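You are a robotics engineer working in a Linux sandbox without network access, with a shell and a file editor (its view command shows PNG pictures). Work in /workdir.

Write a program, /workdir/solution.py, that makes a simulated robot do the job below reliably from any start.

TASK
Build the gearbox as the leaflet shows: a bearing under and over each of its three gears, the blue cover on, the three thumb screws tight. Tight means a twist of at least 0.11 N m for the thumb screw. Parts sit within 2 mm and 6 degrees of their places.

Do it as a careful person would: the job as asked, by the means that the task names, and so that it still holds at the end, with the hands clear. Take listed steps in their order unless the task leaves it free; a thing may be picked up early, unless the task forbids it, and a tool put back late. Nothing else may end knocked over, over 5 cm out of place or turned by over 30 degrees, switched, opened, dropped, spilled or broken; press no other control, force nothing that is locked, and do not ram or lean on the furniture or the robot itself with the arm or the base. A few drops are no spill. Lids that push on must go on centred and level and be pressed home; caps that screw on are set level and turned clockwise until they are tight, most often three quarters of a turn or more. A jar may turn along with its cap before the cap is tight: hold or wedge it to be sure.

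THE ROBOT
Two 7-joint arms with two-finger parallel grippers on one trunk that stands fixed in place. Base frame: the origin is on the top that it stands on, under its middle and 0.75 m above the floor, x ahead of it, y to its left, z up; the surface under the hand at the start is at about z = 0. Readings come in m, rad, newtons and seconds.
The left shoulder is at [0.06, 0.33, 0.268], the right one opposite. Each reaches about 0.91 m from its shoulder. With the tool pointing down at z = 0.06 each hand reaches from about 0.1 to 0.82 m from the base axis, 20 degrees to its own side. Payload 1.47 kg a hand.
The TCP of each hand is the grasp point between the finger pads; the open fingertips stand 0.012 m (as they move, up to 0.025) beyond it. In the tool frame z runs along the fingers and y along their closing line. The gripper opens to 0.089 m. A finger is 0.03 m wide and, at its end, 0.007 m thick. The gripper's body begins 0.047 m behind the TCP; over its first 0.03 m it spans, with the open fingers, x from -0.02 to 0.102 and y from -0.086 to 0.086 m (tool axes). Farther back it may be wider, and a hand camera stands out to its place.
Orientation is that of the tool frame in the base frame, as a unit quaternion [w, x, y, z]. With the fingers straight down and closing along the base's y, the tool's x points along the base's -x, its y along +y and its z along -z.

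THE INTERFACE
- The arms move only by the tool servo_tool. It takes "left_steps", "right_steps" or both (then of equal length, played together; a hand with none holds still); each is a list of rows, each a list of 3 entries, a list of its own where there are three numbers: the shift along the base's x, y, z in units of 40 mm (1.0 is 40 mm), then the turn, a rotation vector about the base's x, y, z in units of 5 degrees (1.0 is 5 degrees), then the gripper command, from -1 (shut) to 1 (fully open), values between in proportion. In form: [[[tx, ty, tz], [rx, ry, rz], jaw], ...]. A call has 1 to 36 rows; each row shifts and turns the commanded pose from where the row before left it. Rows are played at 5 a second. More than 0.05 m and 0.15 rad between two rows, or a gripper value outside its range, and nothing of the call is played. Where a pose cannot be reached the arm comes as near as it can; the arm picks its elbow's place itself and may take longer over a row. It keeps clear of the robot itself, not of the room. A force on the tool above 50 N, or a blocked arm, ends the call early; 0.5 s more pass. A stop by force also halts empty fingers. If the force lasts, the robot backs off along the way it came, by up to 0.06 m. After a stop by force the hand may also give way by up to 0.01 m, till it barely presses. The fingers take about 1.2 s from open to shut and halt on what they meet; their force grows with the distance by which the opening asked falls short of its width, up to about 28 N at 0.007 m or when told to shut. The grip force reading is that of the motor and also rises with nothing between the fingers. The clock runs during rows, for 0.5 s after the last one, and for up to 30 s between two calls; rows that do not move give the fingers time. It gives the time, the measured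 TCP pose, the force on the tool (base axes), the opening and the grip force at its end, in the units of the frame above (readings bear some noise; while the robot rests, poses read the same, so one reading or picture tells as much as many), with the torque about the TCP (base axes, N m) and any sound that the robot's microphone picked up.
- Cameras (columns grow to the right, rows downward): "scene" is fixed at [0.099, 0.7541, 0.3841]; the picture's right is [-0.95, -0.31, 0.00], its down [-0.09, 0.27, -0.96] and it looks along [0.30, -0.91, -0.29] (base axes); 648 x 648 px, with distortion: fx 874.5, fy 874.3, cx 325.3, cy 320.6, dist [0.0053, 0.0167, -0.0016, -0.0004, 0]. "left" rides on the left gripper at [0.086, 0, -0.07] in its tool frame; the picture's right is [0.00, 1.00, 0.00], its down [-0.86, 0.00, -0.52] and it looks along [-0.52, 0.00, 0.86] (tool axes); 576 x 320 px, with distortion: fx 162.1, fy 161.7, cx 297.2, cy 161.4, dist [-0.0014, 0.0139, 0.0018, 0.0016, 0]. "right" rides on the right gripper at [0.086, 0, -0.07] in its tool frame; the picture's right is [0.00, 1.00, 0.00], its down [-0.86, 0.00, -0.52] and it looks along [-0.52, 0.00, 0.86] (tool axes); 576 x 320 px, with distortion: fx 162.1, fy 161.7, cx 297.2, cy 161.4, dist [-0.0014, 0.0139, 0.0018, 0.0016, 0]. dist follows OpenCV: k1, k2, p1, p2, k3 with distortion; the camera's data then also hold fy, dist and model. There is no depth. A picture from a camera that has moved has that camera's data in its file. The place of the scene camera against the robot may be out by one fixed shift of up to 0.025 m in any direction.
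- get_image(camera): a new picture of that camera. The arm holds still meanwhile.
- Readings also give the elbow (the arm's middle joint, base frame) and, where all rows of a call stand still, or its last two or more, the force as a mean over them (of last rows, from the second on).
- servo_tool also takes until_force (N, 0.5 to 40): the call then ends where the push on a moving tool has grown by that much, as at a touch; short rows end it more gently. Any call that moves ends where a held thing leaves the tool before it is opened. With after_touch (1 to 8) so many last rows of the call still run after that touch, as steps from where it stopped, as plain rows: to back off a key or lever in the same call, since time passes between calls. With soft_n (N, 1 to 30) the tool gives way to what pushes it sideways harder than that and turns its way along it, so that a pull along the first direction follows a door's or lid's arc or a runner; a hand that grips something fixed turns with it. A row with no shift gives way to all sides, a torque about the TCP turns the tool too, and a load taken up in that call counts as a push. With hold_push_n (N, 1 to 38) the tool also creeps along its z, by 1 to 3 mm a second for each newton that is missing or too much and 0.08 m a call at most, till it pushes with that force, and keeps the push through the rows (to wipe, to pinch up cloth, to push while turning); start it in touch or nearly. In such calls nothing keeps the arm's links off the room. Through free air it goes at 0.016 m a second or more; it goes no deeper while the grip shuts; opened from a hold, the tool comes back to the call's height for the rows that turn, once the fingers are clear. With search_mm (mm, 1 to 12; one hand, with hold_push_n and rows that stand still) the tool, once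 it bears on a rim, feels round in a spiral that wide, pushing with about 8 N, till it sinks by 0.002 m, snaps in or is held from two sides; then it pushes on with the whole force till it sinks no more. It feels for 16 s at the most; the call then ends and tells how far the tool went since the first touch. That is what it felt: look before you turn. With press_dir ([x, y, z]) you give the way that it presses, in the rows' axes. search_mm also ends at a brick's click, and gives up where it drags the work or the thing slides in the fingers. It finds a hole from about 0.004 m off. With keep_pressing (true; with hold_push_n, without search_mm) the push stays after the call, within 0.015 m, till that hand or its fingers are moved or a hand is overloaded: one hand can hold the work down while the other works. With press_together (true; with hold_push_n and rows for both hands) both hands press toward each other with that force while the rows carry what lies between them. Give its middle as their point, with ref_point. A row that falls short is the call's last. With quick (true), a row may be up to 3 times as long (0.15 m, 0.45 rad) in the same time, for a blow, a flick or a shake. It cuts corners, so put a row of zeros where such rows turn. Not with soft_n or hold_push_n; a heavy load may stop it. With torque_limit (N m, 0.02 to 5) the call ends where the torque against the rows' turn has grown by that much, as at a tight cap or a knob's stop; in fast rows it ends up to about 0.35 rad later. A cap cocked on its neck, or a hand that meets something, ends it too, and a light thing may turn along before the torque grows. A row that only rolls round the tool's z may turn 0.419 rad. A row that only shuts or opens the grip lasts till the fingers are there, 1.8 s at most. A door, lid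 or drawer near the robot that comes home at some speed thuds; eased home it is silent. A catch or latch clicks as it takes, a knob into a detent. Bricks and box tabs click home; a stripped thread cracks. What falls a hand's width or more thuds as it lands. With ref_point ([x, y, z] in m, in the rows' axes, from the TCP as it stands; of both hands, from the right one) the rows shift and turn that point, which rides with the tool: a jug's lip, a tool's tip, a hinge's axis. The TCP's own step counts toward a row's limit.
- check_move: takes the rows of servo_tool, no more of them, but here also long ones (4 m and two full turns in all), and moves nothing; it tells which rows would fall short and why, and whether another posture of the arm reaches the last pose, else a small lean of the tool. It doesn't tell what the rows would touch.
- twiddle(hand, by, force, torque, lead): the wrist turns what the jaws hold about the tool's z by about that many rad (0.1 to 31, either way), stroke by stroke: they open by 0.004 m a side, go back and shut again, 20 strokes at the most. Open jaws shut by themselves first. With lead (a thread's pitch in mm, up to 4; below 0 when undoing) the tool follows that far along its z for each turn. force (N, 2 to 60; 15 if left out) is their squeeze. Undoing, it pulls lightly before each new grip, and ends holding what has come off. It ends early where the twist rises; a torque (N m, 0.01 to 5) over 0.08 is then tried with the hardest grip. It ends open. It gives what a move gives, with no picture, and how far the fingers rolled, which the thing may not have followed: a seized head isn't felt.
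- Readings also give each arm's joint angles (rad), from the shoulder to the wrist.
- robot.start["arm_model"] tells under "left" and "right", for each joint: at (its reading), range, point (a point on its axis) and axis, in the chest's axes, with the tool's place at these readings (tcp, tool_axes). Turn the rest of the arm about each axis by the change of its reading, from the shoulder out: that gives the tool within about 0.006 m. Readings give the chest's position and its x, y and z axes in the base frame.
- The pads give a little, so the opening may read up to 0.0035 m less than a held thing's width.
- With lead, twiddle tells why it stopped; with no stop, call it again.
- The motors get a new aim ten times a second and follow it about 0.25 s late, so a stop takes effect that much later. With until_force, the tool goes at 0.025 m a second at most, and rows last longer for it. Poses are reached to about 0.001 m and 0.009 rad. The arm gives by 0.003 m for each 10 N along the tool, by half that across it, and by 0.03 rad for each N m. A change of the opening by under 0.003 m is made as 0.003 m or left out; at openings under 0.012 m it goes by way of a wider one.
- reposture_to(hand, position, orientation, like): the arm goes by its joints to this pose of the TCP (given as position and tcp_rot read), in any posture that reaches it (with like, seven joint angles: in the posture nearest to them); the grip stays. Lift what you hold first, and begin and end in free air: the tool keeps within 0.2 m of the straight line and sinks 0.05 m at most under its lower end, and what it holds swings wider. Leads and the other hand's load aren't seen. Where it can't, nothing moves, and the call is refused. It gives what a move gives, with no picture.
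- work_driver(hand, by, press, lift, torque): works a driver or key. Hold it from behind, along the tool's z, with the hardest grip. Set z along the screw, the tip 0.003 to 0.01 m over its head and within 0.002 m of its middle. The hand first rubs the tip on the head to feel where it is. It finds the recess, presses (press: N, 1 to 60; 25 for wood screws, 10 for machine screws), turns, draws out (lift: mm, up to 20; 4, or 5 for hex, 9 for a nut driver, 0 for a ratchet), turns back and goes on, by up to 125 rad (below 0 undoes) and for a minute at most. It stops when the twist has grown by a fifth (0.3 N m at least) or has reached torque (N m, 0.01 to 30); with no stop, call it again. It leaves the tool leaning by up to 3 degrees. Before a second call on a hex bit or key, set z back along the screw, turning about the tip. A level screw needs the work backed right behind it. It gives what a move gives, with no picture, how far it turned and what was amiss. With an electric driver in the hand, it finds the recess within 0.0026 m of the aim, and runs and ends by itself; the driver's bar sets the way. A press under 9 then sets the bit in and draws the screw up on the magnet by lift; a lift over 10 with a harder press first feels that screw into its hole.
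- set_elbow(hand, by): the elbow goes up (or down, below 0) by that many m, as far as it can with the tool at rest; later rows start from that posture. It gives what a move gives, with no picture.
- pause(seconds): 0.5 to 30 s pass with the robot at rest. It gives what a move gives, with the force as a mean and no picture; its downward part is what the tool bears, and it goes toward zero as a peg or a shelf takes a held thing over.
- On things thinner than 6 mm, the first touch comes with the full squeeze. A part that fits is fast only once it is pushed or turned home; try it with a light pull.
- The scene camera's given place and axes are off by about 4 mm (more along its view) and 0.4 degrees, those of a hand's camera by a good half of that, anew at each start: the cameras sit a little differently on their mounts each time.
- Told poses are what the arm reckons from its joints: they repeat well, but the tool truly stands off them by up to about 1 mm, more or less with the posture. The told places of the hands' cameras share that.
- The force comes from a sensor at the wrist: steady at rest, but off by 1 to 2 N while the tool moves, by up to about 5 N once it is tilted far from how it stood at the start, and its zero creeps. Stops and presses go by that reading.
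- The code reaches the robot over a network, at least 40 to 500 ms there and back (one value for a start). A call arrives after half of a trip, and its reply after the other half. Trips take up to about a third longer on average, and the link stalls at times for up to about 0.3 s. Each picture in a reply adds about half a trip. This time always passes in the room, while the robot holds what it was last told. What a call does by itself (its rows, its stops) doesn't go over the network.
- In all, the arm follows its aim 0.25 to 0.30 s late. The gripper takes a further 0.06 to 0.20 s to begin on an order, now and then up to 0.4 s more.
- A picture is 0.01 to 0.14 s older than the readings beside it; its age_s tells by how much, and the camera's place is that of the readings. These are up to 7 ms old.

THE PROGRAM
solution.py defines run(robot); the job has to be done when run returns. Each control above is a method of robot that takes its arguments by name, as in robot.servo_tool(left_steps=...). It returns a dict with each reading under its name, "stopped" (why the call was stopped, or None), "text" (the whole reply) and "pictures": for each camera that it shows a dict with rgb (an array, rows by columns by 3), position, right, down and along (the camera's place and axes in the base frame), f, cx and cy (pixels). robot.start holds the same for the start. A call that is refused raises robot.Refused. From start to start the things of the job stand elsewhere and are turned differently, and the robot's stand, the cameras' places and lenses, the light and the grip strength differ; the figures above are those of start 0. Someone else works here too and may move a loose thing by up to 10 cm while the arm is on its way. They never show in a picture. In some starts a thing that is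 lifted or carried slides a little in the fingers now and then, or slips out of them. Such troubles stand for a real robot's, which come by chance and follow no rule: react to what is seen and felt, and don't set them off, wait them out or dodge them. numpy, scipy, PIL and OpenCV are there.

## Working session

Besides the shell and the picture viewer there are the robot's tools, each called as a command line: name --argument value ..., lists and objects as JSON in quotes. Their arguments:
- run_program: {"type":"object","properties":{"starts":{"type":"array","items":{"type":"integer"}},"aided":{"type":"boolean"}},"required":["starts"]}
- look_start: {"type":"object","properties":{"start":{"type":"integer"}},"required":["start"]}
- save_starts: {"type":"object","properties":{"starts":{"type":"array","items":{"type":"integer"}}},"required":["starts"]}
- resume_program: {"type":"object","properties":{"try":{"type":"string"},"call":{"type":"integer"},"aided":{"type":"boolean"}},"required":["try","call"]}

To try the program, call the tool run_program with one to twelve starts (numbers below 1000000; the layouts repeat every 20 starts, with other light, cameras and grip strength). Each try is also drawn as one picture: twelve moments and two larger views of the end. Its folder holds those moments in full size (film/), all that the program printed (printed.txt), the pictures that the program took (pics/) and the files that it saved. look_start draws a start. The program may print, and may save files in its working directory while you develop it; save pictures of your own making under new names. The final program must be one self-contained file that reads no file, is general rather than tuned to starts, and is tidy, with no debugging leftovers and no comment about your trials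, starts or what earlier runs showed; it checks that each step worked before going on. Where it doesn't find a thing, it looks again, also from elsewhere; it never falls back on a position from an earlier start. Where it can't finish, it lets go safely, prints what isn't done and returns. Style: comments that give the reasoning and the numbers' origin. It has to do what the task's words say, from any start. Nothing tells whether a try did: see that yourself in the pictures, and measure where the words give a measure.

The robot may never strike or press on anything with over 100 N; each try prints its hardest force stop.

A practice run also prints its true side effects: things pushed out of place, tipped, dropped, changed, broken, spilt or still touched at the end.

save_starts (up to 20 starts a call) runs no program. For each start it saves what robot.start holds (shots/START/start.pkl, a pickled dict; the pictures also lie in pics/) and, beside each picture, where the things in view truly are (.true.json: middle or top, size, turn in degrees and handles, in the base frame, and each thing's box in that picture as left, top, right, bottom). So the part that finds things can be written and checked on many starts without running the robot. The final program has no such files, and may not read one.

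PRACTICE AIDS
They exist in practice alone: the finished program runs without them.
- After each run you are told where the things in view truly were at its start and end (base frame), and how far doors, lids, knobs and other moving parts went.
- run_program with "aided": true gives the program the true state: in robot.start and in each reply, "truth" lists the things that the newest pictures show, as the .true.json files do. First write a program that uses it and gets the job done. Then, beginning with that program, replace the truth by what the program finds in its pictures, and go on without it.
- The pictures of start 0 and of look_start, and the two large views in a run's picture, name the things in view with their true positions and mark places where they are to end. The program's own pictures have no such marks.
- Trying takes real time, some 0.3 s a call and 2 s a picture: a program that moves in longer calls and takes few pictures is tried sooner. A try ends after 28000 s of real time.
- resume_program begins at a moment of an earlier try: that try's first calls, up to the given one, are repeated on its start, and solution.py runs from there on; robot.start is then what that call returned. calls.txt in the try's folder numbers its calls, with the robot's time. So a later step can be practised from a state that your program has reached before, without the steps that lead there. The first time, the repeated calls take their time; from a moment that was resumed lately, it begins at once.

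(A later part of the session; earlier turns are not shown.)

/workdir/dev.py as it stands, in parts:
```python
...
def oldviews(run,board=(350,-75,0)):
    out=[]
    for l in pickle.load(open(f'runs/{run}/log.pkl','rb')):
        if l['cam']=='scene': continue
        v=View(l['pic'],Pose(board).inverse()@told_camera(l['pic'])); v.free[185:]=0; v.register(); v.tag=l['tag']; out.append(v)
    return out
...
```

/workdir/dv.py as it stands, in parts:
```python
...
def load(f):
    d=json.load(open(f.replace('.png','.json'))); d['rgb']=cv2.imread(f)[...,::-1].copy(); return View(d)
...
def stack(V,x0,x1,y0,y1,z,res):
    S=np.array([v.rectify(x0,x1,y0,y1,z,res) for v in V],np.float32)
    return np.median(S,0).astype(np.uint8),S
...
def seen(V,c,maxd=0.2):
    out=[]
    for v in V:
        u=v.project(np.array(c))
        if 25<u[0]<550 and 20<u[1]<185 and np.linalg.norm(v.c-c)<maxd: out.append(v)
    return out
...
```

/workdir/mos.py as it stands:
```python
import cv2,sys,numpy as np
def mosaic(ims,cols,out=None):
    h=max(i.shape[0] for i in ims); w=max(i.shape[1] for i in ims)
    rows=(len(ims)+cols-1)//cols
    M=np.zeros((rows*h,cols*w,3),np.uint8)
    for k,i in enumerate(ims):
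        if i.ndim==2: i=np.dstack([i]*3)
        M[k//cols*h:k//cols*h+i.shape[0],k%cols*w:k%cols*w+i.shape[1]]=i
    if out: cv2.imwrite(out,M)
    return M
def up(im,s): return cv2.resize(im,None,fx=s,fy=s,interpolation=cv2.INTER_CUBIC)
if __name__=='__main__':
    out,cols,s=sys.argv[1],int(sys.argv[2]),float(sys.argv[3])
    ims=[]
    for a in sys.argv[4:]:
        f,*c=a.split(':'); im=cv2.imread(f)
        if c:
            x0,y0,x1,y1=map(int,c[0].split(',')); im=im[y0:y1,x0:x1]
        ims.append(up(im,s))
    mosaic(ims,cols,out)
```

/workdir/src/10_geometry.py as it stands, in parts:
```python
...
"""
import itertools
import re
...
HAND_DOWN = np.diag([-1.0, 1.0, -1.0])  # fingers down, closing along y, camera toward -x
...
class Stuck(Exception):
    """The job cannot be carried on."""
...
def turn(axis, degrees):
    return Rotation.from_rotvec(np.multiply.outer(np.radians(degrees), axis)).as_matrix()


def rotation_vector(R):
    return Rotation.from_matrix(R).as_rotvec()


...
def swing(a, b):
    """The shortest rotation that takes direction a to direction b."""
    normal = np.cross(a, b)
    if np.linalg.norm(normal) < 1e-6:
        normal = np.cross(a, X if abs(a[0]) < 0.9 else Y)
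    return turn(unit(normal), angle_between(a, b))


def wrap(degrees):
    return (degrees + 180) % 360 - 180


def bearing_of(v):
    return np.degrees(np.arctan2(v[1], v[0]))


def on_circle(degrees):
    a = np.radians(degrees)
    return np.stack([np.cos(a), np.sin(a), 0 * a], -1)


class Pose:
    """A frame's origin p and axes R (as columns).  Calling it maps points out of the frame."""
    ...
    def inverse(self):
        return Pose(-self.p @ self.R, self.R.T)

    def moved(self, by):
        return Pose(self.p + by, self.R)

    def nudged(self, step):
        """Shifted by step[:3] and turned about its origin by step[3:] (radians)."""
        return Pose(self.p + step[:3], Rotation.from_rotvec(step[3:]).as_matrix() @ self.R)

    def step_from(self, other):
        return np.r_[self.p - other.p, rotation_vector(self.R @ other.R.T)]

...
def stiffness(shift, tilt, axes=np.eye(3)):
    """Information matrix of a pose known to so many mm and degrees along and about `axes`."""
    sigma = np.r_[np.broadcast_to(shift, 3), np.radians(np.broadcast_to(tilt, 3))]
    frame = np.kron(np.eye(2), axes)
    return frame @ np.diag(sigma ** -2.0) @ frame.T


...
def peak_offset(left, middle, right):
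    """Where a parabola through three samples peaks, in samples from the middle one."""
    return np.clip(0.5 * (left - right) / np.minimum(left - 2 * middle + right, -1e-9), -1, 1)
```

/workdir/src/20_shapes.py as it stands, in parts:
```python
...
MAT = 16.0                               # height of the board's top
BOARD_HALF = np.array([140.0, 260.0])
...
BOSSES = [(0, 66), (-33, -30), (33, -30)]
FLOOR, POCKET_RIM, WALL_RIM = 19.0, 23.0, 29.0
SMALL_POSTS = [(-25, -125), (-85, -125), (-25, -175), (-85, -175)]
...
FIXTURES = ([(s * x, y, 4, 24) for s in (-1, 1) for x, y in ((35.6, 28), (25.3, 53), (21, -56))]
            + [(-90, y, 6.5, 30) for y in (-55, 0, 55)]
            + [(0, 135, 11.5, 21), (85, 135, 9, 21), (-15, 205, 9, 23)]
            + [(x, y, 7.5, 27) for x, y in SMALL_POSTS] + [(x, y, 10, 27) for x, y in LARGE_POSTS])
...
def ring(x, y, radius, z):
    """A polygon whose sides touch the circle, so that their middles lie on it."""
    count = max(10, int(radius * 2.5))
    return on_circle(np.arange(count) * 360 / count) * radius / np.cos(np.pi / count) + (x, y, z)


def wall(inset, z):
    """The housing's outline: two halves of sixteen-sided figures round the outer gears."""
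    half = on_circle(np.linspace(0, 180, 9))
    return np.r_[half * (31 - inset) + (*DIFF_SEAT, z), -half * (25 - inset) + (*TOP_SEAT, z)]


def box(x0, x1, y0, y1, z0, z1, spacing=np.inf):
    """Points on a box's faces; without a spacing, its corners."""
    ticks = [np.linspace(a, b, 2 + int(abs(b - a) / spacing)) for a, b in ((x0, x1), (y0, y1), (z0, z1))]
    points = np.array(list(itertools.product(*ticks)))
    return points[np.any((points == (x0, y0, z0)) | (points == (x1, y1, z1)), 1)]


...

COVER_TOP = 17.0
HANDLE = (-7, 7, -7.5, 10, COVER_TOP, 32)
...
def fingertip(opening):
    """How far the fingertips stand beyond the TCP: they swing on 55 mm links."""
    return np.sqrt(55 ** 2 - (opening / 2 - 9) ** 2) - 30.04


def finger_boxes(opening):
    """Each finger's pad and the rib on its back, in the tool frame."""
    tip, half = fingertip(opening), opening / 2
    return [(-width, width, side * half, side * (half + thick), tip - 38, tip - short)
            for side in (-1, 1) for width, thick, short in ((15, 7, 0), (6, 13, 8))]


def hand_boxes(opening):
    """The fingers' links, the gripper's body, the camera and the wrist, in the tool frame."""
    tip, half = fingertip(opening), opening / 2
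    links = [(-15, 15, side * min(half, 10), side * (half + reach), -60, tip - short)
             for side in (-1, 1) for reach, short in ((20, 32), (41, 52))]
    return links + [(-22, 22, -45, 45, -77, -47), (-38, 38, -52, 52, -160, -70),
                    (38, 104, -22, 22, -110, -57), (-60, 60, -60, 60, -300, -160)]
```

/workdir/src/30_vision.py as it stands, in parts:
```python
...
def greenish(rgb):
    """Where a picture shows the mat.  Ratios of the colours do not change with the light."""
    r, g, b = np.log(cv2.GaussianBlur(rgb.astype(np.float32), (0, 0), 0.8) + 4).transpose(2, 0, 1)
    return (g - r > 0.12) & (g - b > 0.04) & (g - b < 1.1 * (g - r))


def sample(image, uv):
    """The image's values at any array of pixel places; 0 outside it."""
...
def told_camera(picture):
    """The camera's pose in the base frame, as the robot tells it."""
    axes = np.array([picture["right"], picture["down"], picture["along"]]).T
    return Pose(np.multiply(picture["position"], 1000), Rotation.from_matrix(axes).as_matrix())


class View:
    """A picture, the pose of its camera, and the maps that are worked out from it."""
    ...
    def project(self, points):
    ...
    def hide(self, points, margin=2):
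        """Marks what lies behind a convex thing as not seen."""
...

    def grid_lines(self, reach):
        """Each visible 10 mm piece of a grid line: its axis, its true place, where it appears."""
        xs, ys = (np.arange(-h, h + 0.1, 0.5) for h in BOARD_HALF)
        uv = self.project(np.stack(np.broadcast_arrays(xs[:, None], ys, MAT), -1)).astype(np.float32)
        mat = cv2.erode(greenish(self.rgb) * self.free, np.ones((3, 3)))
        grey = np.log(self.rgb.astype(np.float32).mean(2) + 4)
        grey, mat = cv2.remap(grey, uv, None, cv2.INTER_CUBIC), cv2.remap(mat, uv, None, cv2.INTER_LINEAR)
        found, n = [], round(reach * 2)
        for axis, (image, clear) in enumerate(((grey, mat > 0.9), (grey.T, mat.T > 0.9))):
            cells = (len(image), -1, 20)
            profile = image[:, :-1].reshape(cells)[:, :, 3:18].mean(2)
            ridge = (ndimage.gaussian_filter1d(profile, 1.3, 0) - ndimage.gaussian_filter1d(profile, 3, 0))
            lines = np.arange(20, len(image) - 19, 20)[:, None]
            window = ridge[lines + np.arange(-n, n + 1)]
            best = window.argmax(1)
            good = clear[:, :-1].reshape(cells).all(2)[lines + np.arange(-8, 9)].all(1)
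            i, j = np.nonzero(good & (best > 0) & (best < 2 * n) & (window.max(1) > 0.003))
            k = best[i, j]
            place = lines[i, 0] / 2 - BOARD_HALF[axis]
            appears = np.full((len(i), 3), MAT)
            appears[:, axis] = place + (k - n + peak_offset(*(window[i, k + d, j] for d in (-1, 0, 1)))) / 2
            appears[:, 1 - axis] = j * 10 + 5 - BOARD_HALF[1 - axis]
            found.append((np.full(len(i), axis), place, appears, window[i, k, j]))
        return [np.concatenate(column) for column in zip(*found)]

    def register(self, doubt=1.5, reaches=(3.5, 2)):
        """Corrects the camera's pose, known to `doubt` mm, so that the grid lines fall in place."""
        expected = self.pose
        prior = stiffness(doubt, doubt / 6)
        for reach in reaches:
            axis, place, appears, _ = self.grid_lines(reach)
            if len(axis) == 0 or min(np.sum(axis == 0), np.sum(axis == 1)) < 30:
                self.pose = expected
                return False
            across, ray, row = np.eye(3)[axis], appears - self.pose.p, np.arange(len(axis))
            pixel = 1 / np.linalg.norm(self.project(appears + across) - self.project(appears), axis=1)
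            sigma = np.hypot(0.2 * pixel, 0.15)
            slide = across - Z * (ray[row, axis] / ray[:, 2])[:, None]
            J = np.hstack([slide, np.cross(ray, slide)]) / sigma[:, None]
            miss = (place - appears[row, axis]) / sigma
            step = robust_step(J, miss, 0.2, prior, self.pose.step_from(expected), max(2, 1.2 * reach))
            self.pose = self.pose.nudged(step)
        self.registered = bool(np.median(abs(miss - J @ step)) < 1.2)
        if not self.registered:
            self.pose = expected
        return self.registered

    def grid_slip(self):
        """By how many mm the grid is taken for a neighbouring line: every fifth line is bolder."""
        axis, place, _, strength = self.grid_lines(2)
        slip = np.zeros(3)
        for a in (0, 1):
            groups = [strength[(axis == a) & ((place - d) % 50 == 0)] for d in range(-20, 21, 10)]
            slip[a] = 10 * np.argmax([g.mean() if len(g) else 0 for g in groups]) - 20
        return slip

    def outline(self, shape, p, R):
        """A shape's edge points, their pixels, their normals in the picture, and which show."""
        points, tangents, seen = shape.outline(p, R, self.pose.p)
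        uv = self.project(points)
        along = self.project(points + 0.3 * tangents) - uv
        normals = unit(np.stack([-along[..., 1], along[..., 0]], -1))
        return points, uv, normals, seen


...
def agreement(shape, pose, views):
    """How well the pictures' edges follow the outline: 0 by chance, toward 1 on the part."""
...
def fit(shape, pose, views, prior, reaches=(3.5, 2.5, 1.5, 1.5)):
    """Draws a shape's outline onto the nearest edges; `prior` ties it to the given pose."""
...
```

View /workdir/view/a.png

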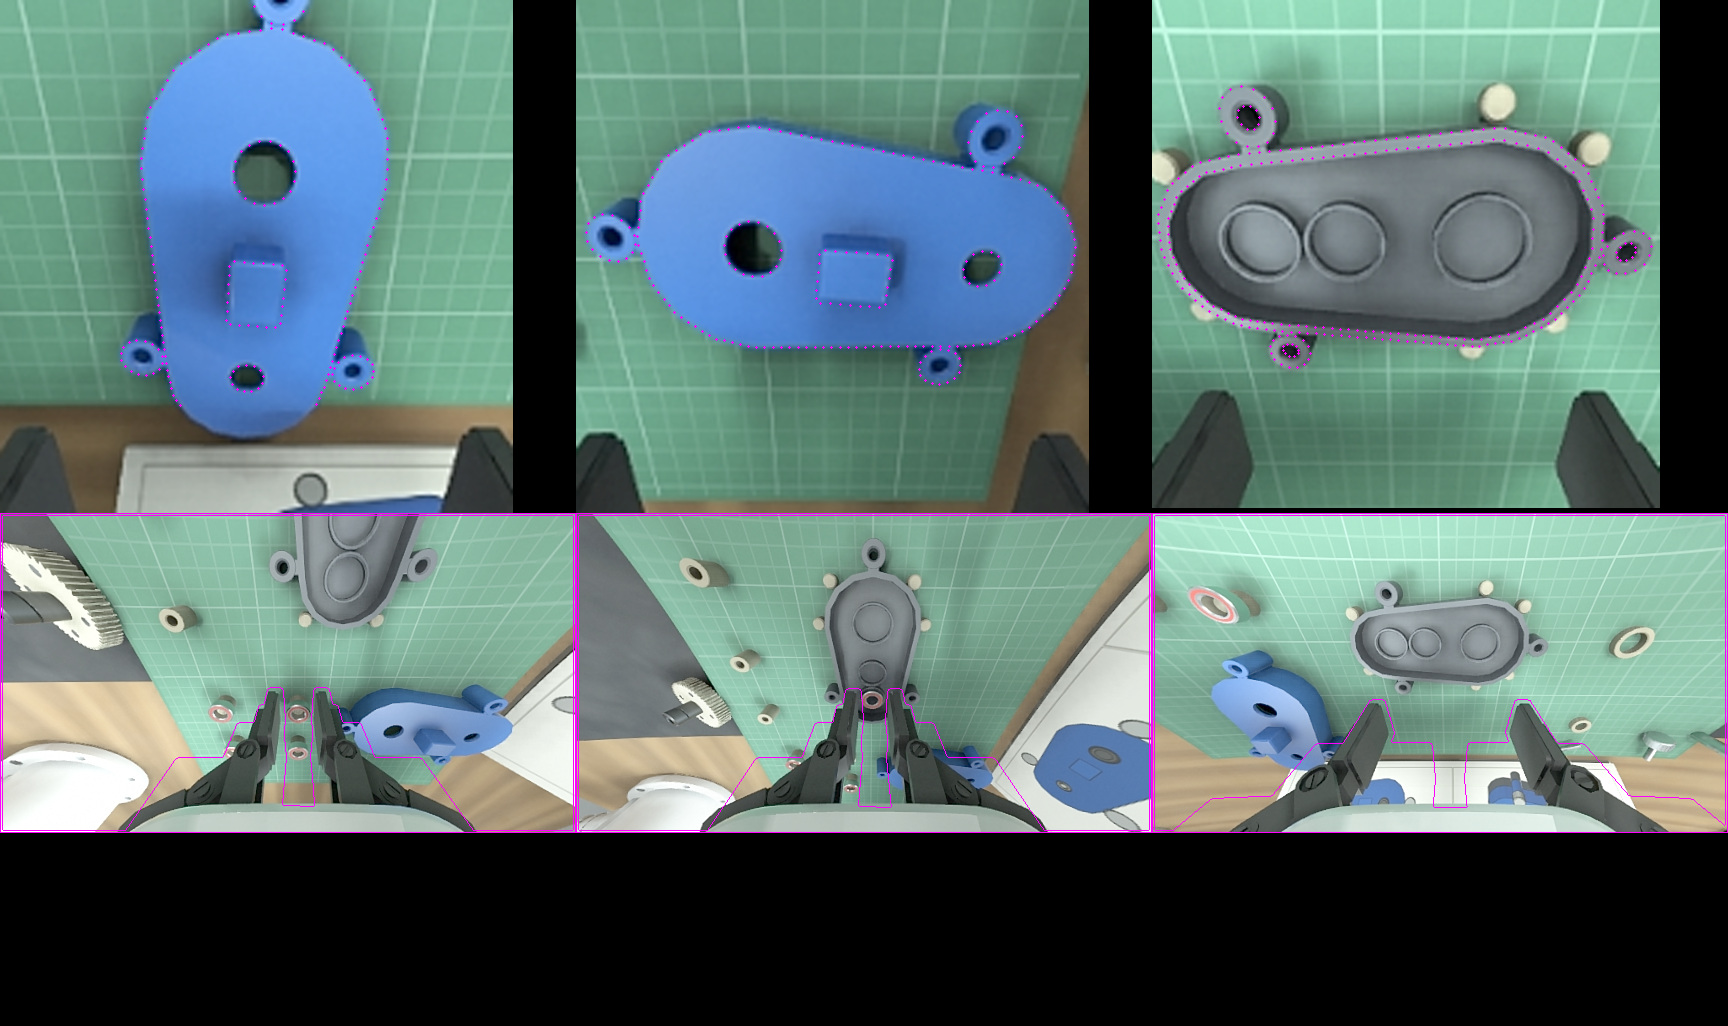

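```bash
cd /workdir; python3 - <<'E'
s=open('src/20_shapes.py').read()
s=s.replace("19.0, 23.0, 29.0","19.0, 23.0, 28.5").replace("COVER_TOP = 17.0","COVER_TOP = 17.5")
s=s.replace('''    links = [(-15, 15, side * min(half, 10), side * (half + reach), -60, tip - short)
             for side in (-1, 1) for reach, short in ((20, 32), (41, 52))]
''','''    links = [(-15, 15, side * inner, side * (half + reach), -60, tip - short)
             for side in (-1, 1) for inner, reach, short in ((half, 20, 32), (10, 41, 56))]
''')
open('src/20_shapes.py','w').write(s)
E
cat > src/40_room.py <<'E'

# ------------------------------------------------------------------------------- the room

class Thing:
    """A part and where it was last seen."""

    def __init__(self, shape, pose, score=1.0):
        self.shape, self.pose, self.score = shape, pose, score

    @property
    def middle(self):
        return self.pose(self.shape.middle)


def ground(points):
    """The height of the board or the table under points."""
    return MAT * np.all(abs(np.asarray(points)[..., :2]) <= BOARD_HALF, -1)


def fixture_blocks():
    return [np.r_[ring(x, y, r, MAT), ring(x, y, r, top)] for x, y, r, top in FIXTURES]


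class Relief:
    """The height of whatever stands at each place, in 1 mm cells, to keep the hands off it."""

    CORNER, SIZE = np.array([-520, -800]), (1100, 1600)

    def __init__(self, things):
        x, y = np.ogrid[:self.SIZE[0], :self.SIZE[1]] + self.CORNER.astype(object)
        # The leaflet leans back from a foot 20 mm behind the board; a bin stands to the left.
        leaflet = np.clip((x - 160) / 0.728, 0, 270) * (abs(y) < 270)
        self.heights = np.maximum(leaflet, 115 * (y > 420) * (x > -165)).astype(np.float32)
        self.add(box(-BOARD_HALF[0], BOARD_HALF[0], -BOARD_HALF[1], BOARD_HALF[1], 0, MAT))
        for block in fixture_blocks() + [t.pose(b) for t in things for b in t.shape.blocks]:
            self.add(block)
        self.widened = {}

    def add(self, block):
        cells = np.clip(np.round(block[:, :2] - self.CORNER), 0, np.subtract(self.SIZE, 1)).astype(np.int32)
        low, high = cells.min(0), cells.max(0) + 1
        patch = np.zeros(high - low, np.float32)
        cv2.fillConvexPoly(patch, cv2.convexHull((cells - low)[:, ::-1].copy()), float(block[:, 2].max()))
        window = self.heights[low[0]:high[0], low[1]:high[1]]
        np.maximum(window, patch, out=window)

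    def headroom(self, points, margin):
        """How far the points are above everything that lies within `margin` mm to their side."""
        if margin not in self.widened:
            disc = cv2.getStructuringElement(cv2.MORPH_ELLIPSE, (2 * margin + 1,) * 2)
            self.widened[margin] = cv2.dilate(self.heights, disc)
        cells = np.clip(np.round(points[..., :2] - self.CORNER), 0, np.subtract(self.SIZE, 1)).astype(int)
        return (points[..., 2] - self.widened[margin][cells[..., 0], cells[..., 1]]).min(-1)


@functools.lru_cache(None)
def hand_points(opening):
    """Points all over the fingers, and all over the rest of the hand, in the tool frame."""
    return (np.concatenate([box(*b, spacing=4) for b in finger_boxes(opening)]),
            np.concatenate([box(*b, spacing=14) for b in hand_boxes(opening)]))
E
cat > src/50_arm.py <<'E'

# -------------------------------------------------------------------------------- the arms

FULLY_OPEN = 88.7
TRAVEL_GAP = 10          # mm kept from everything on the way, beside and below
PARKED = (330, 470, 330)  # in the base frame: beside the board and high above the bin


def upright_hand(yaw):
    """Fingers down, with the camera looking toward the bearing `yaw`."""
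    return turn(Z, yaw) @ HAND_DOWN


def lean_and_yaw(R):
    """A hand's orientation as a lean from straight down (a rotation vector) and a yaw."""
    lean = swing(-Z, R[:, 2])
    return rotation_vector(lean), bearing_of(-lean.T @ R[:, 0])


def straight(start, goal, pace=35.0):
    """Poses along a line, no farther apart than a row of servo_tool may be."""
    step = goal.step_from(start)
    count = int(max(np.linalg.norm(step[:3]) / pace, np.linalg.norm(step[3:]) / 0.13)) + 1
    return [start.nudged(step * (i + 1) / count) for i in range(count)]


class Arm:
    """One arm with its gripper and its camera.  Its poses are given in the board's frame."""

    def __init__(self, robot, side):
        self.robot, self.side, self.sign = robot, side, 1 if side == "left" else -1
        self.frame = Pose()        # the robot's base as seen from the board
        self.error = np.zeros(6)   # by how much the arm's own reckoning is out just here
        self.asked = FULLY_OPEN    # the opening last asked for
        self.load = None           # the Thing in the fingers, with its pose in the tool frame
        self.read(robot.start)
        self.mount = self.told.inverse() @ told_camera(robot.start["pictures"][side])
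        self.foot = np.multiply(robot.start["arm_model"][side]["point"][0], (1000, 1000, 0))

    def read(self, reply):
        w, *xyz = reply[self.side + "_tcp_rot"]
        self.told = Pose(np.multiply(reply[self.side + "_position"], 1000),
                         Rotation.from_quat([*xyz, w]).as_matrix())
        self.opening = 1000 * reply[self.side + "_gripper_width"]
        self.reply = reply
        return reply["stopped"]

    @property
    def pose(self):
        return (self.frame @ self.told).nudged(self.error)

    def look(self, doubt=1.5, reaches=(3.5, 2)):
        """Takes a picture, and corrects the hand's pose by the grid in it."""
        picture = self.robot.get_image(camera=self.side)["pictures"][self.side]
        tool = self.pose
        view = View(picture, tool @ self.mount)
        for corners in finger_boxes(self.opening) + hand_boxes(self.opening)[:5]:
            view.hide(tool(box(*corners)))
        if view.register(doubt, reaches):
            self.error = (view.pose @ self.mount.inverse()).step_from(self.frame @ self.told)
        return view

    def rows(self, poses, opening):
        jaw = float(np.clip(2 * opening / FULLY_OPEN - 1, -1, 1))
        steps = [b.step_from(a).reshape(2, 3) @ self.frame.R for a, b in zip([self.pose] + poses, poses)]
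        return [[(shift / 40).tolist(), (np.degrees(spin) / 5).tolist(), jaw] for shift, spin in steps]

    def play(self, poses, opening=None, **options):
        """Moves through the poses, one row each; gives the reason if the robot stopped early."""
        if opening is not None:
            self.asked = opening
        rows = self.rows(poses, self.asked)
        for i in range(0, len(rows), 36):
            if self.read(self.robot.servo_tool(**{self.side + "_steps": rows[i:i + 36]}, **options)):
                return self.reply["stopped"]
        return None

    def can_follow(self, poses):
        """Whether the joints allow this way; check_move takes 36 rows, so it is thinned out."""
        poses = poses[::-1][::len(poses) // 36 + 1][::-1]
        text = self.robot.check_move(**{self.side + "_steps": self.rows(poses, self.asked)})["text"]
        return "fall short" not in text

    def set_opening(self, opening):
        self.play([self.pose] * 3, opening)

    def shift(self, by, pace=12.0):
        return self.play(straight(self.pose, self.pose.moved(by), pace))

    def settle(self, goal, within=0.3):
        """Friction in the joints leaves each move about 0.5 mm out; small steps take that up."""
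        for _ in range(5):
            miss = goal.step_from(self.pose)
            if np.linalg.norm(miss[:2]) < within and abs(miss[2]) < 2 * within \
                    and np.degrees(np.linalg.norm(miss[3:])) < 1.2 * within:
                break
            self.play(straight(self.pose, goal, 8.0) + [goal])

    def polar(self, pose):
        """Reach, azimuth, height, lean and wrist turn; the wrist cannot pass through 0 or 360."""
        out = pose.p - self.frame(self.foot)
        azimuth = bearing_of(out)
        lean, yaw = lean_and_yaw(pose.R)
        return np.r_[np.linalg.norm(out[:2]), azimuth, pose.p[2], lean, (yaw - azimuth) % 360]

    def sweep(self, start, goal):
        """Poses from start to goal as the arm swings round its foot, never in toward it."""
        a, b = self.polar(start), self.polar(goal)
        span = abs(b - a)
        travel = np.linalg.norm([span[0], np.radians(span[1]) * max(a[0], b[0]), span[2]])
        spin = np.hypot(abs((b - a)[[1, 6]].sum()), np.degrees(np.linalg.norm(span[3:6])))
        count = int(max(travel / 35, spin / 7.3)) + 1
        return [Pose(self.frame(self.foot) * (1, 1, 0) + on_circle(c[1]) * c[0] + Z * c[2],
                     Rotation.from_rotvec(c[3:6]).as_matrix() @ upright_hand(c[1] + c[6]))
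                for c in np.linspace(a, b, count + 1)]

    def route(self, start, goal, relief, opening, load):
        """Up, across and down, as low as the things on the way allow: a part that slips out
        of the fingers then does not fall far."""
        across = self.sweep(start, goal)
        points = np.concatenate([*hand_points(round(opening)), *([load.pose(load.shape.skin)] if load else [])])
        fine = [p for a, b in zip(across, across[1:]) for p in straight(a, b, 15.0)]
        room = min(relief.headroom(p(points), TRAVEL_GAP) for p in [start] + fine)
        lift = Z * max(0.0, TRAVEL_GAP - room)
        across = [p.moved(lift) for p in across]
        if lift[2] < 1:
            return straight(start, across[1], 45.0) + across[2:] + [goal]
        # The arm trails its rows by 0.3 s; a repeated pose lets it catch up at the corners.
        return (straight(start, across[0], 20.0) + across + [across[-1]]
                + straight(across[-1], goal, 15.0) + [goal])

    def travel(self, goal, relief, opening=None):
        """Goes to a pose in free air; gives whether it got there."""
        widest = self.opening if opening is None else max(self.opening, opening)
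        stopped = self.play(self.route(self.pose, goal, relief, widest, self.load), opening)
        miss = goal.step_from(self.pose)
        return not stopped and np.linalg.norm(miss[:3]) < 5 and np.linalg.norm(miss[3:]) < 0.05

    def feel_down(self, depth, force=3.0):
        """Sinks at 5 mm a second, slowly enough to stop gently; gives whether it touched."""
        return bool(self.play(straight(self.pose, self.pose.moved(-Z * depth), 1.0), until_force=force))

    @property
    def parking(self):
        return self.frame @ Pose(np.multiply(PARKED, (1, self.sign, 1)), upright_hand(-90 * self.sign))
E
sed -i 's/^import itertools/import functools\nimport itertools/' src/10_geometry.py
python3 - <<'E'
s=open('/workdir/src/40_room.py').read()
s=s.replace("x, y = np.ogrid[:self.SIZE[0], :self.SIZE[1]] + self.CORNER.astype(object)","x, y = np.arange(self.SIZE[0])[:, None] + self.CORNER[0], np.arange(self.SIZE[1]) + self.CORNER[1]")
open('/workdir/src/40_room.py','w').write(s)
E
cat > /tmp/a.py <<'E'
import pickle,numpy as np
from mos import *
ims=[]
for i in range(0,20,2):
    s=pickle.load(open(f'shots/{i}/start.pkl','rb'))
    ims.append(s['pictures']['right' if i%4 else 'left']['rgb'][...,::-1])
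mosaic(ims[:9],3,'view/a.png')
E
PYTHONPATH=. python3 /tmp/a.py
```

```text
Traceback (most recent call last):
  File "/tmp/a.py", line 2, in <module>
    from mos import *
  File "/workdir/mos.py", line 1, in <module>
    import cv2,sys,numpy as np
ModuleNotFoundError: No module named 'cv2'
```

View /workdir/view/a.png

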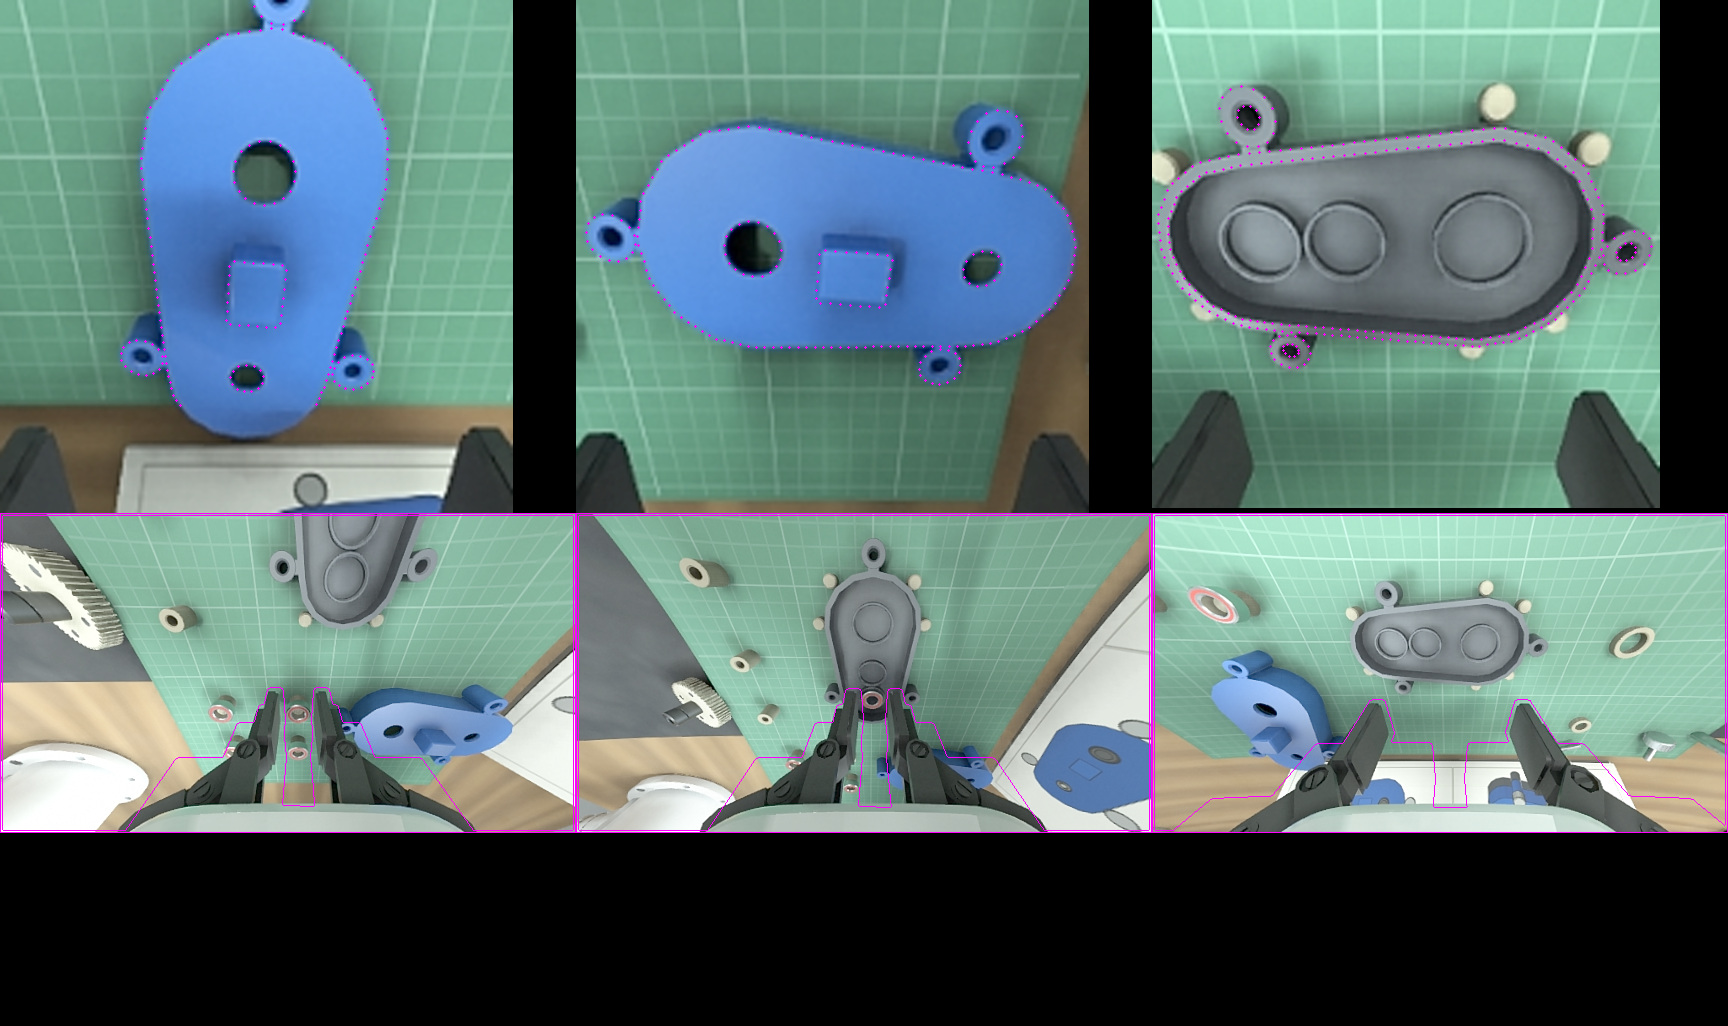

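```bash
cd /workdir; python3 - <<'E'
s=open('src/30_vision.py').read()
i=s.index('    def grid_lines(self, reach):'); j=s.index('    def register(')
s=s[:i]+'''    def ridges(self):
        """For x and for y: how much brighter the mat is than beside it, at 0.5 mm steps along
        that axis in each 10 mm strip, and where the mat shows at all."""
        xs, ys = (np.arange(-h, h + 0.1, 0.5) for h in BOARD_HALF)
        uv = self.project(np.stack(np.broadcast_arrays(xs[:, None], ys, MAT), -1)).astype(np.float32)
        mat = cv2.erode(greenish(self.rgb) * self.free, np.ones((3, 3)))
        grey = np.log(self.rgb.astype(np.float32).mean(2) + 4)
        grey, mat = cv2.remap(grey, uv, None, cv2.INTER_CUBIC), cv2.remap(mat, uv, None, cv2.INTER_LINEAR)
        for image, clear in ((grey, mat > 0.9), (grey.T, mat.T > 0.9)):
            strips = (len(image), -1, 20)
            profile = image[:, :-1].reshape(strips)[:, :, 3:18].mean(2)
            yield (ndimage.gaussian_filter1d(profile, 1.3, 0) - ndimage.gaussian_filter1d(profile, 3, 0),
                   ndimage.minimum_filter1d(clear[:, :-1].reshape(strips).all(2), 17, 0))

    def grid_offset(self):
        """By how much the grid appears shifted, up to 25 mm: every fifth line is a bolder one."""
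        offset = np.zeros(3)
        for axis, (ridge, clear) in enumerate(self.ridges()):
            phase = (np.arange(len(ridge)) - int(2 * BOARD_HALF[axis])) % 100
            folded = np.bincount(phase, np.sum(ridge * clear, 1)) / (np.bincount(phase, clear.sum(1)) + 5)
            offset[axis] = wrap(3.6 * np.argmax(folded + np.tile(folded.reshape(5, 20).mean(0), 5))) / 7.2
        return offset

    def grid_lines(self, reach):
        """Each visible 10 mm piece of a grid line: its axis, its true place, where it appears."""
        found, n = [], round(reach * 2)
        for axis, (ridge, clear) in enumerate(self.ridges()):
            lines = np.arange(20, len(ridge) - 19, 20)
            window = ridge[lines[:, None] + np.arange(-n, n + 1)]
            best = window.argmax(1)
            i, j = np.nonzero(clear[lines] & (best > 0) & (best < 2 * n) & (window.max(1) > 0.003))
            k = best[i, j]
            place = lines[i] / 2 - BOARD_HALF[axis]
            appears = np.full((len(i), 3), MAT)
            appears[:, axis] = place + (k - n + peak_offset(*(window[i, k + d, j] for d in (-1, 0, 1)))) / 2
            appears[:, 1 - axis] = j * 10 + 5 - BOARD_HALF[1 - axis]
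            found.append((np.full(len(i), axis), place, appears))
        return [np.concatenate(column) for column in zip(*found)]

'''+s[j:]
i=s.index('    def grid_slip('); j=s.index('    def outline(self, shape')
s=s[:i]+s[j:]
s=s.replace("axis, place, appears, _ = self.grid_lines(reach)","axis, place, appears = self.grid_lines(reach)")
s=s.replace('''    def register(self, doubt=1.5, reaches=(3.5, 2)):
        """Corrects the camera's pose, known to `doubt` mm, so that the grid lines fall in place."""
        expected = self.pose
        prior = stiffness(doubt, doubt / 6)
        for reach in reaches:
''','''    def register(self, rough):
        """Corrects the camera's pose so that the grid lines fall in place.  It is known to 1.5 mm
        beforehand, or, if `rough`, not even to within one square of the grid."""
        if rough:
            self.pose = self.pose.moved(-self.grid_offset())
        expected = self.pose
        prior = stiffness(5, 0.8) if rough else stiffness(1.5, 0.25)
        for reach in (4.5, 3.5, 2) if rough else (3.5, 2):
''')
s=s.replace("if len(axis) == 0 or min(np.sum(axis == 0), np.sum(axis == 1)) < 30:","if min(np.sum(axis == 0), np.sum(axis == 1)) < 30:")
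open('src/30_vision.py','w').write(s)

s=open('src/50_arm.py').read()
s=s.replace('''    def look(self, doubt=1.5, reaches=(3.5, 2)):
        """Takes a picture, and corrects the hand's pose by the grid in it."""
        picture = self.robot.get_image(camera=self.side)["pictures"][self.side]
        tool = self.pose
        view = View(picture, tool @ self.mount)
        for corners in finger_boxes(self.opening) + hand_boxes(self.opening)[:5]:
            view.hide(tool(box(*corners)))
        if view.register(doubt, reaches):
''','''    def snap(self):
        view = View(self.robot.get_image(camera=self.side)["pictures"][self.side], self.pose @ self.mount)
        for corners in finger_boxes(self.opening) + hand_boxes(self.opening)[:5]:
            view.hide(self.pose(box(*corners)))
        return view

    def look(self, rough=False):
        """Takes a picture, and corrects the hand's pose by the grid in it."""
        view = self.snap()
        if view.register(rough):
''')
s=s.replace('''        return np.r_[np.linalg.norm(out[:2]), azimuth, pose.p[2], lean, (yaw - azimuth) % 360]
''','''        here = np.allclose(pose.p, self.pose.p)
        middle = 180 + here * self.sign * np.degrees(self.reply[self.side + "_joint angles"][6])
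        return np.r_[np.linalg.norm(out[:2]), azimuth, pose.p[2], lean, middle + wrap(yaw - azimuth - middle)]
''')
s=s.replace('''    @property
    def parking(self):
        return self.frame @ Pose(np.multiply(PARKED, (1, self.sign, 1)), upright_hand(-90 * self.sign))
''','''    def azimuth(self, point):
        return bearing_of(point - self.frame(self.foot))

    def station(self, x, y, z, yaw):
        """A pose with the fingers down, given in the base frame for the left arm, mirrored for the right."""
        return self.frame @ Pose((x, y * self.sign, z), upright_hand(yaw * self.sign))

    def refit_mount(self, offset):
        """Takes in that the tool stands `offset` (in its own axes) short of where its camera put it."""
        before = self.pose
        self.mount = Pose().nudged(offset) @ self.mount
        self.error = (before @ Pose().nudged(offset).inverse()).step_from(self.frame @ self.told)
''')
s=s.replace("PARKED = (330, 470, 330)  # in the base frame: beside the board and high above the bin","PARKED = (330, 470, 330, -90)  # a station beside the board and high above the bin")
open('src/50_arm.py','w').write(s)
s=open('dev.py').read().replace("v.register()","v.register(False)")
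open('dev.py','w').write(s)
E
cat > src/70_bench.py <<'E'

# ------------------------------------------------------------------------------ the bench

NARROW = 14.0  # an opening at which the fingers hide little of the picture
# Stations from which each camera, 200 mm up, sees a strip 200 by 400 mm: a lane near the robot
# on the other arm's side, where this arm need not fold up, and a far lane on its own side.
SURVEY = ([(190, -y, 130, 90) for y in (280, 200, 120, 40, -40)]
          + [(380, y, 130, -90) for y in (-20, 60, 140, 220, 300)])


class Bench:
    """The two arms, and what is known of the things before them."""

    def __init__(self, robot):
        self.robot = robot
        self.arms = [Arm(robot, "right"), Arm(robot, "left")]
        self.busy = None
        self.housing = Thing(LOWER_HALF, Pose())
        self.loose, self.built = [], []

    def relief(self, *without):
        return Relief([t for t in [self.housing] + self.loose + self.built if t not in without])

    def use(self, arm):
        """Only one hand is over the board at a time."""
        if self.busy not in (None, arm):
            self.park(self.busy)
        self.busy = arm
        return arm

    def park(self, arm):
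        if arm.pose.p[2] < 150:
            arm.shift(Z * (150 - arm.pose.p[2]), 30.0)
        arm.travel(arm.station(*PARKED), self.relief())

    def find_board(self):
        """Finds the green rectangle from high above; its far side is the one toward the leaflet."""
        arm, other = self.arms
        other.play(other.sweep(other.pose, other.station(*PARKED))[1:], NARROW)
        self.busy = arm
        cell = 2.0
        plane = np.stack(np.broadcast_arrays(np.arange(0, 800, cell)[:, None], np.arange(-600, 600, cell), MAT), -1)
        green = np.zeros(plane.shape[:2], np.uint8)
        for station in ((370, 0, 300, 180), (300, 120, 320, 180), (440, -120, 320, 180), (400, 0, 400, 120)):
            goal = arm.station(*station)
            arm.play(arm.sweep(arm.pose, goal)[1:] + [goal], NARROW)
            view = arm.snap()
            green |= sample(greenish(view.rgb) * view.free, view.project(plane)) > 0.5
            labels, count = ndimage.label(cv2.morphologyEx(green, cv2.MORPH_OPEN, np.ones((7, 7))))
            if count:
                largest = labels == 1 + np.argmax(np.bincount(labels.ravel())[1:])
                corners = cv2.boxPoints(cv2.minAreaRect(plane[largest][:, :2].astype(np.float32)))
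                short, long = sorted((corners[1] - corners[0], corners[2] - corners[1]), key=np.linalg.norm)
                if np.all(abs(np.linalg.norm([short, long], axis=1) - 2 * BOARD_HALF) < 16):
                    board = Pose((*corners.mean(0), 0), turn(Z, bearing_of(short * np.sign(short[0]))))
                    arm.frame = other.frame = board.inverse()
                    return
        raise Stuck("the parts board was not found")

    def calibrate(self, arm):
        """Finds where the camera sits on the hand.  Turning the wrist shows its offset to the
        side; touching the rim of the large pocket shows its offset along the fingers."""
        self.use(arm)
        above = np.array([*DIFF_SEAT, 100.0])
        errors, axes, views = [], [], []
        for wrist in (45, 135, 225, 315)[::-arm.sign]:
            arm.travel(Pose(above, upright_hand(arm.azimuth(above) + wrist)), self.relief(), 19.0)
            view = arm.look(rough=True)
            if view.registered:
                errors.append(arm.error), axes.append(np.kron(np.eye(2), arm.pose.R)), views.append(view)
        if len(views) < 3:
            raise Stuck("the %s camera does not make out the mat's grid" % arm.side)
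        J = np.vstack([np.hstack([np.eye(6), a[:, [0, 1, 3, 4]]]) for a in axes])
        common, offset = np.split(np.linalg.lstsq(J, np.concatenate(errors), rcond=None)[0], [6])
        arm.refit_mount(np.insert(offset, [2, 4], 0))
        nominal, true = arm.frame @ arm.told, arm.pose
        arm.frame = nominal.nudged(common * (1, 1, 1, 0, 0, 1)) @ arm.told.inverse()
        arm.error = true.step_from(arm.frame @ arm.told)
        self.housing.pose = fit(LOWER_HALF, self.housing.pose, views, stiffness((3, 3, 0.01), (0.01, 0.01, 3)))
        if agreement(LOWER_HALF, self.housing.pose, views) < 0.35:
            raise Stuck("the lower half is not between its pegs")

        touching = self.housing.pose((*DIFF_SEAT, POCKET_RIM + fingertip(19.0)))
        arm.travel(Pose(touching + Z * 25, upright_hand(90 * arm.sign)), self.relief())
        arm.shift(-Z * 17)
        arm.look()
        arm.settle(Pose(touching + Z * 7, upright_hand(90 * arm.sign)), 0.7)
        if not arm.feel_down(14):
            raise Stuck("the %s hand did not feel the lower half" % arm.side)
        arm.refit_mount(np.array([0, 0, touching[2] - arm.pose.p[2], 0, 0, 0]))
        arm.shift(Z * 60, 20.0)

    def survey_views(self, arm):
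        self.use(arm)
        views = []
        for station in SURVEY[::-1]:
            arm.travel(arm.station(*station), self.relief(), NARROW)
            views.append(arm.look())
        return views
E
cat > wrap.py <<'E'

# ======================= development wrapper (not part of the final program)
import pickle as _pk, time as _tm, traceback as _tb
np.set_printoptions(suppress=True, precision=2, linewidth=220)
LOG = dict(views=[], notes=[])
class _Robot:
    def __init__(s, r): s._r = r; s.start = r.start; s.Refused = r.Refused; s.n = 0; s.t = 0; s.wall = {}
    def __getattr__(s, name):
        f = getattr(s._r, name)
        def call(**kw):
            t0 = _tm.time(); out = f(**kw); s.n += 1
            s.wall[name] = s.wall.get(name, 0) + _tm.time() - t0
            s.t = out.get('time', s.t)
            ex = [l for l in out['text'].split('\n') if not l.startswith(('left', 'right', 'chest', 'time'))] if name not in ('get_image', 'check_move') else []
            ex = [l.replace("the force on the tool changed by as much as was asked; the commanded pose now lies on the row's line, as far along as the tool got", 'TOUCH') for l in ex]
            if ex: print('   #%d %s:' % (s.n, name), ' | '.join(ex)[:330])
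            return out
        return call
def say(*a): print('#%d t%.0f' % (ROBOT.n, ROBOT.t), *a)
_snap = Arm.snap
def _logged_snap(arm):
    v = _snap(arm); v.call = ROBOT.n; v.side = arm.side; v.opening = arm.opening; v.before = v.pose; v.mount = arm.mount
    LOG['views'].append(v); return v
Arm.snap = _logged_snap
def dump():
    out = [dict(call=v.call, side=v.side, opening=v.opening, p=v.pose.p, R=v.pose.R, p0=v.before.p, R0=v.before.R, mp=v.mount.p, mR=v.mount.R, reg=v.registered, tag=getattr(v, 'tag', ''),
                focal=v.focal, centre=v.centre, lens=v.lens, free=cv2.imencode('.png', (v.free * 255).astype(np.uint8))[1].tobytes()) for v in LOG['views']]
    _pk.dump(dict(views=out, notes=LOG['notes']), open('log.pkl', 'wb'))
def wrapped(main):
    def run(robot):
        global ROBOT
        ROBOT = _Robot(robot); t0 = _tm.time()
        try: main(ROBOT)
        except Exception: _tb.print_exc(file=__import__('sys').stdout)
        finally:
            dump(); print('calls', ROBOT.n, 'sim', ROBOT.t, 'wall %.0f' % (_tm.time() - t0), 'cpu %.0f' % _tm.process_time(), {k: round(v) for k, v in ROBOT.wall.items()})
    return run
E
mkdir -p exp; cat > exp/survey.py <<'E'
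def main(robot):
    b=Bench(robot); b.find_board(); say('board',b.arms[0].frame.inverse().p,bearing_of(b.arms[0].frame.R[0]))
    for arm in b.arms:
        m0=arm.mount
        b.calibrate(arm)
        say(arm.side,'mount',arm.mount.step_from(m0)*[1,1,1,57,57,57],'frame',arm.frame.inverse().p,'%.2f'%bearing_of(arm.frame.R[0]),'housing',b.housing.pose.p)
        n=len(LOG['views'])
        V=b.survey_views(arm)
        for v in V: v.tag='survey'
        say('reg',[int(v.registered) for v in V],'max step %.1f'%max(np.linalg.norm(v.pose.p-v.before.p) for v in V),'elbow',arm.reply[arm.side+'_elbow'])
    b.park(arm)
run=wrapped(main)
E
cat > build.sh <<'E'
#!/bin/bash
# build.sh [exp/file.py]  -> solution.py (with the dev wrapper if an experiment is named)
cd /workdir
if [ -n "$1" ]; then cat src/*.py wrap.py "$1" > solution.py; else cat src/*.py > solution.py; fi
python3 -c "import ast;ast.parse(open('solution.py').read())" && wc -l solution.py
E
chmod +x build.sh; ./build.sh exp/survey.py; cat > /tmp/a.py <<'E'
exec(open('dev.py').read())
for l in pickle.load(open('runs/004_start0/log.pkl','rb'))[::4]:
    v=View(l['pic'],Pose((350+7,-75-13,0)).inverse()@told_camera(l['pic'])); v.free[185:]=0
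    t=time.time(); o=v.grid_offset(); p=v.pose.p; print(o,v.register(True),v.pose.p-p,time.time()-t)
t=time.time(); r=Relief([Thing(LOWER_HALF,Pose())]); print(time.time()-t, r.headroom(np.array([[0,0,50.]]),10),time.time()-t,[len(x) for x in hand_points(20)])
E
python3 /tmp/a.py
```

```text
841 solution.py
[-8. 13.  0.] True [  8.09 -13.08  -0.55] 0.2384321689605713
[-8. 14.  0.] True [  7.4  -13.83  -0.3 ] 0.17914199829101562
[-7. 13.  0.] True [  7.36 -12.82  -0.48] 0.1875917911529541
[-8.  13.5  0. ] True [  8.   -13.85  -0.46] 0.18535232543945312
[-8.5 14.   0. ] True [  8.26 -13.83  -0.27] 0.18750834465026855
[-8. 14.  0.] True [  7.86 -13.77  -0.4 ] 0.1744976043701172
[-7.5 12.5  0. ] True [  7.82 -12.79  -0.46] 0.19047212600708008
0.009008169174194336 21.5 0.03822612762451172 [792, 1312]
```

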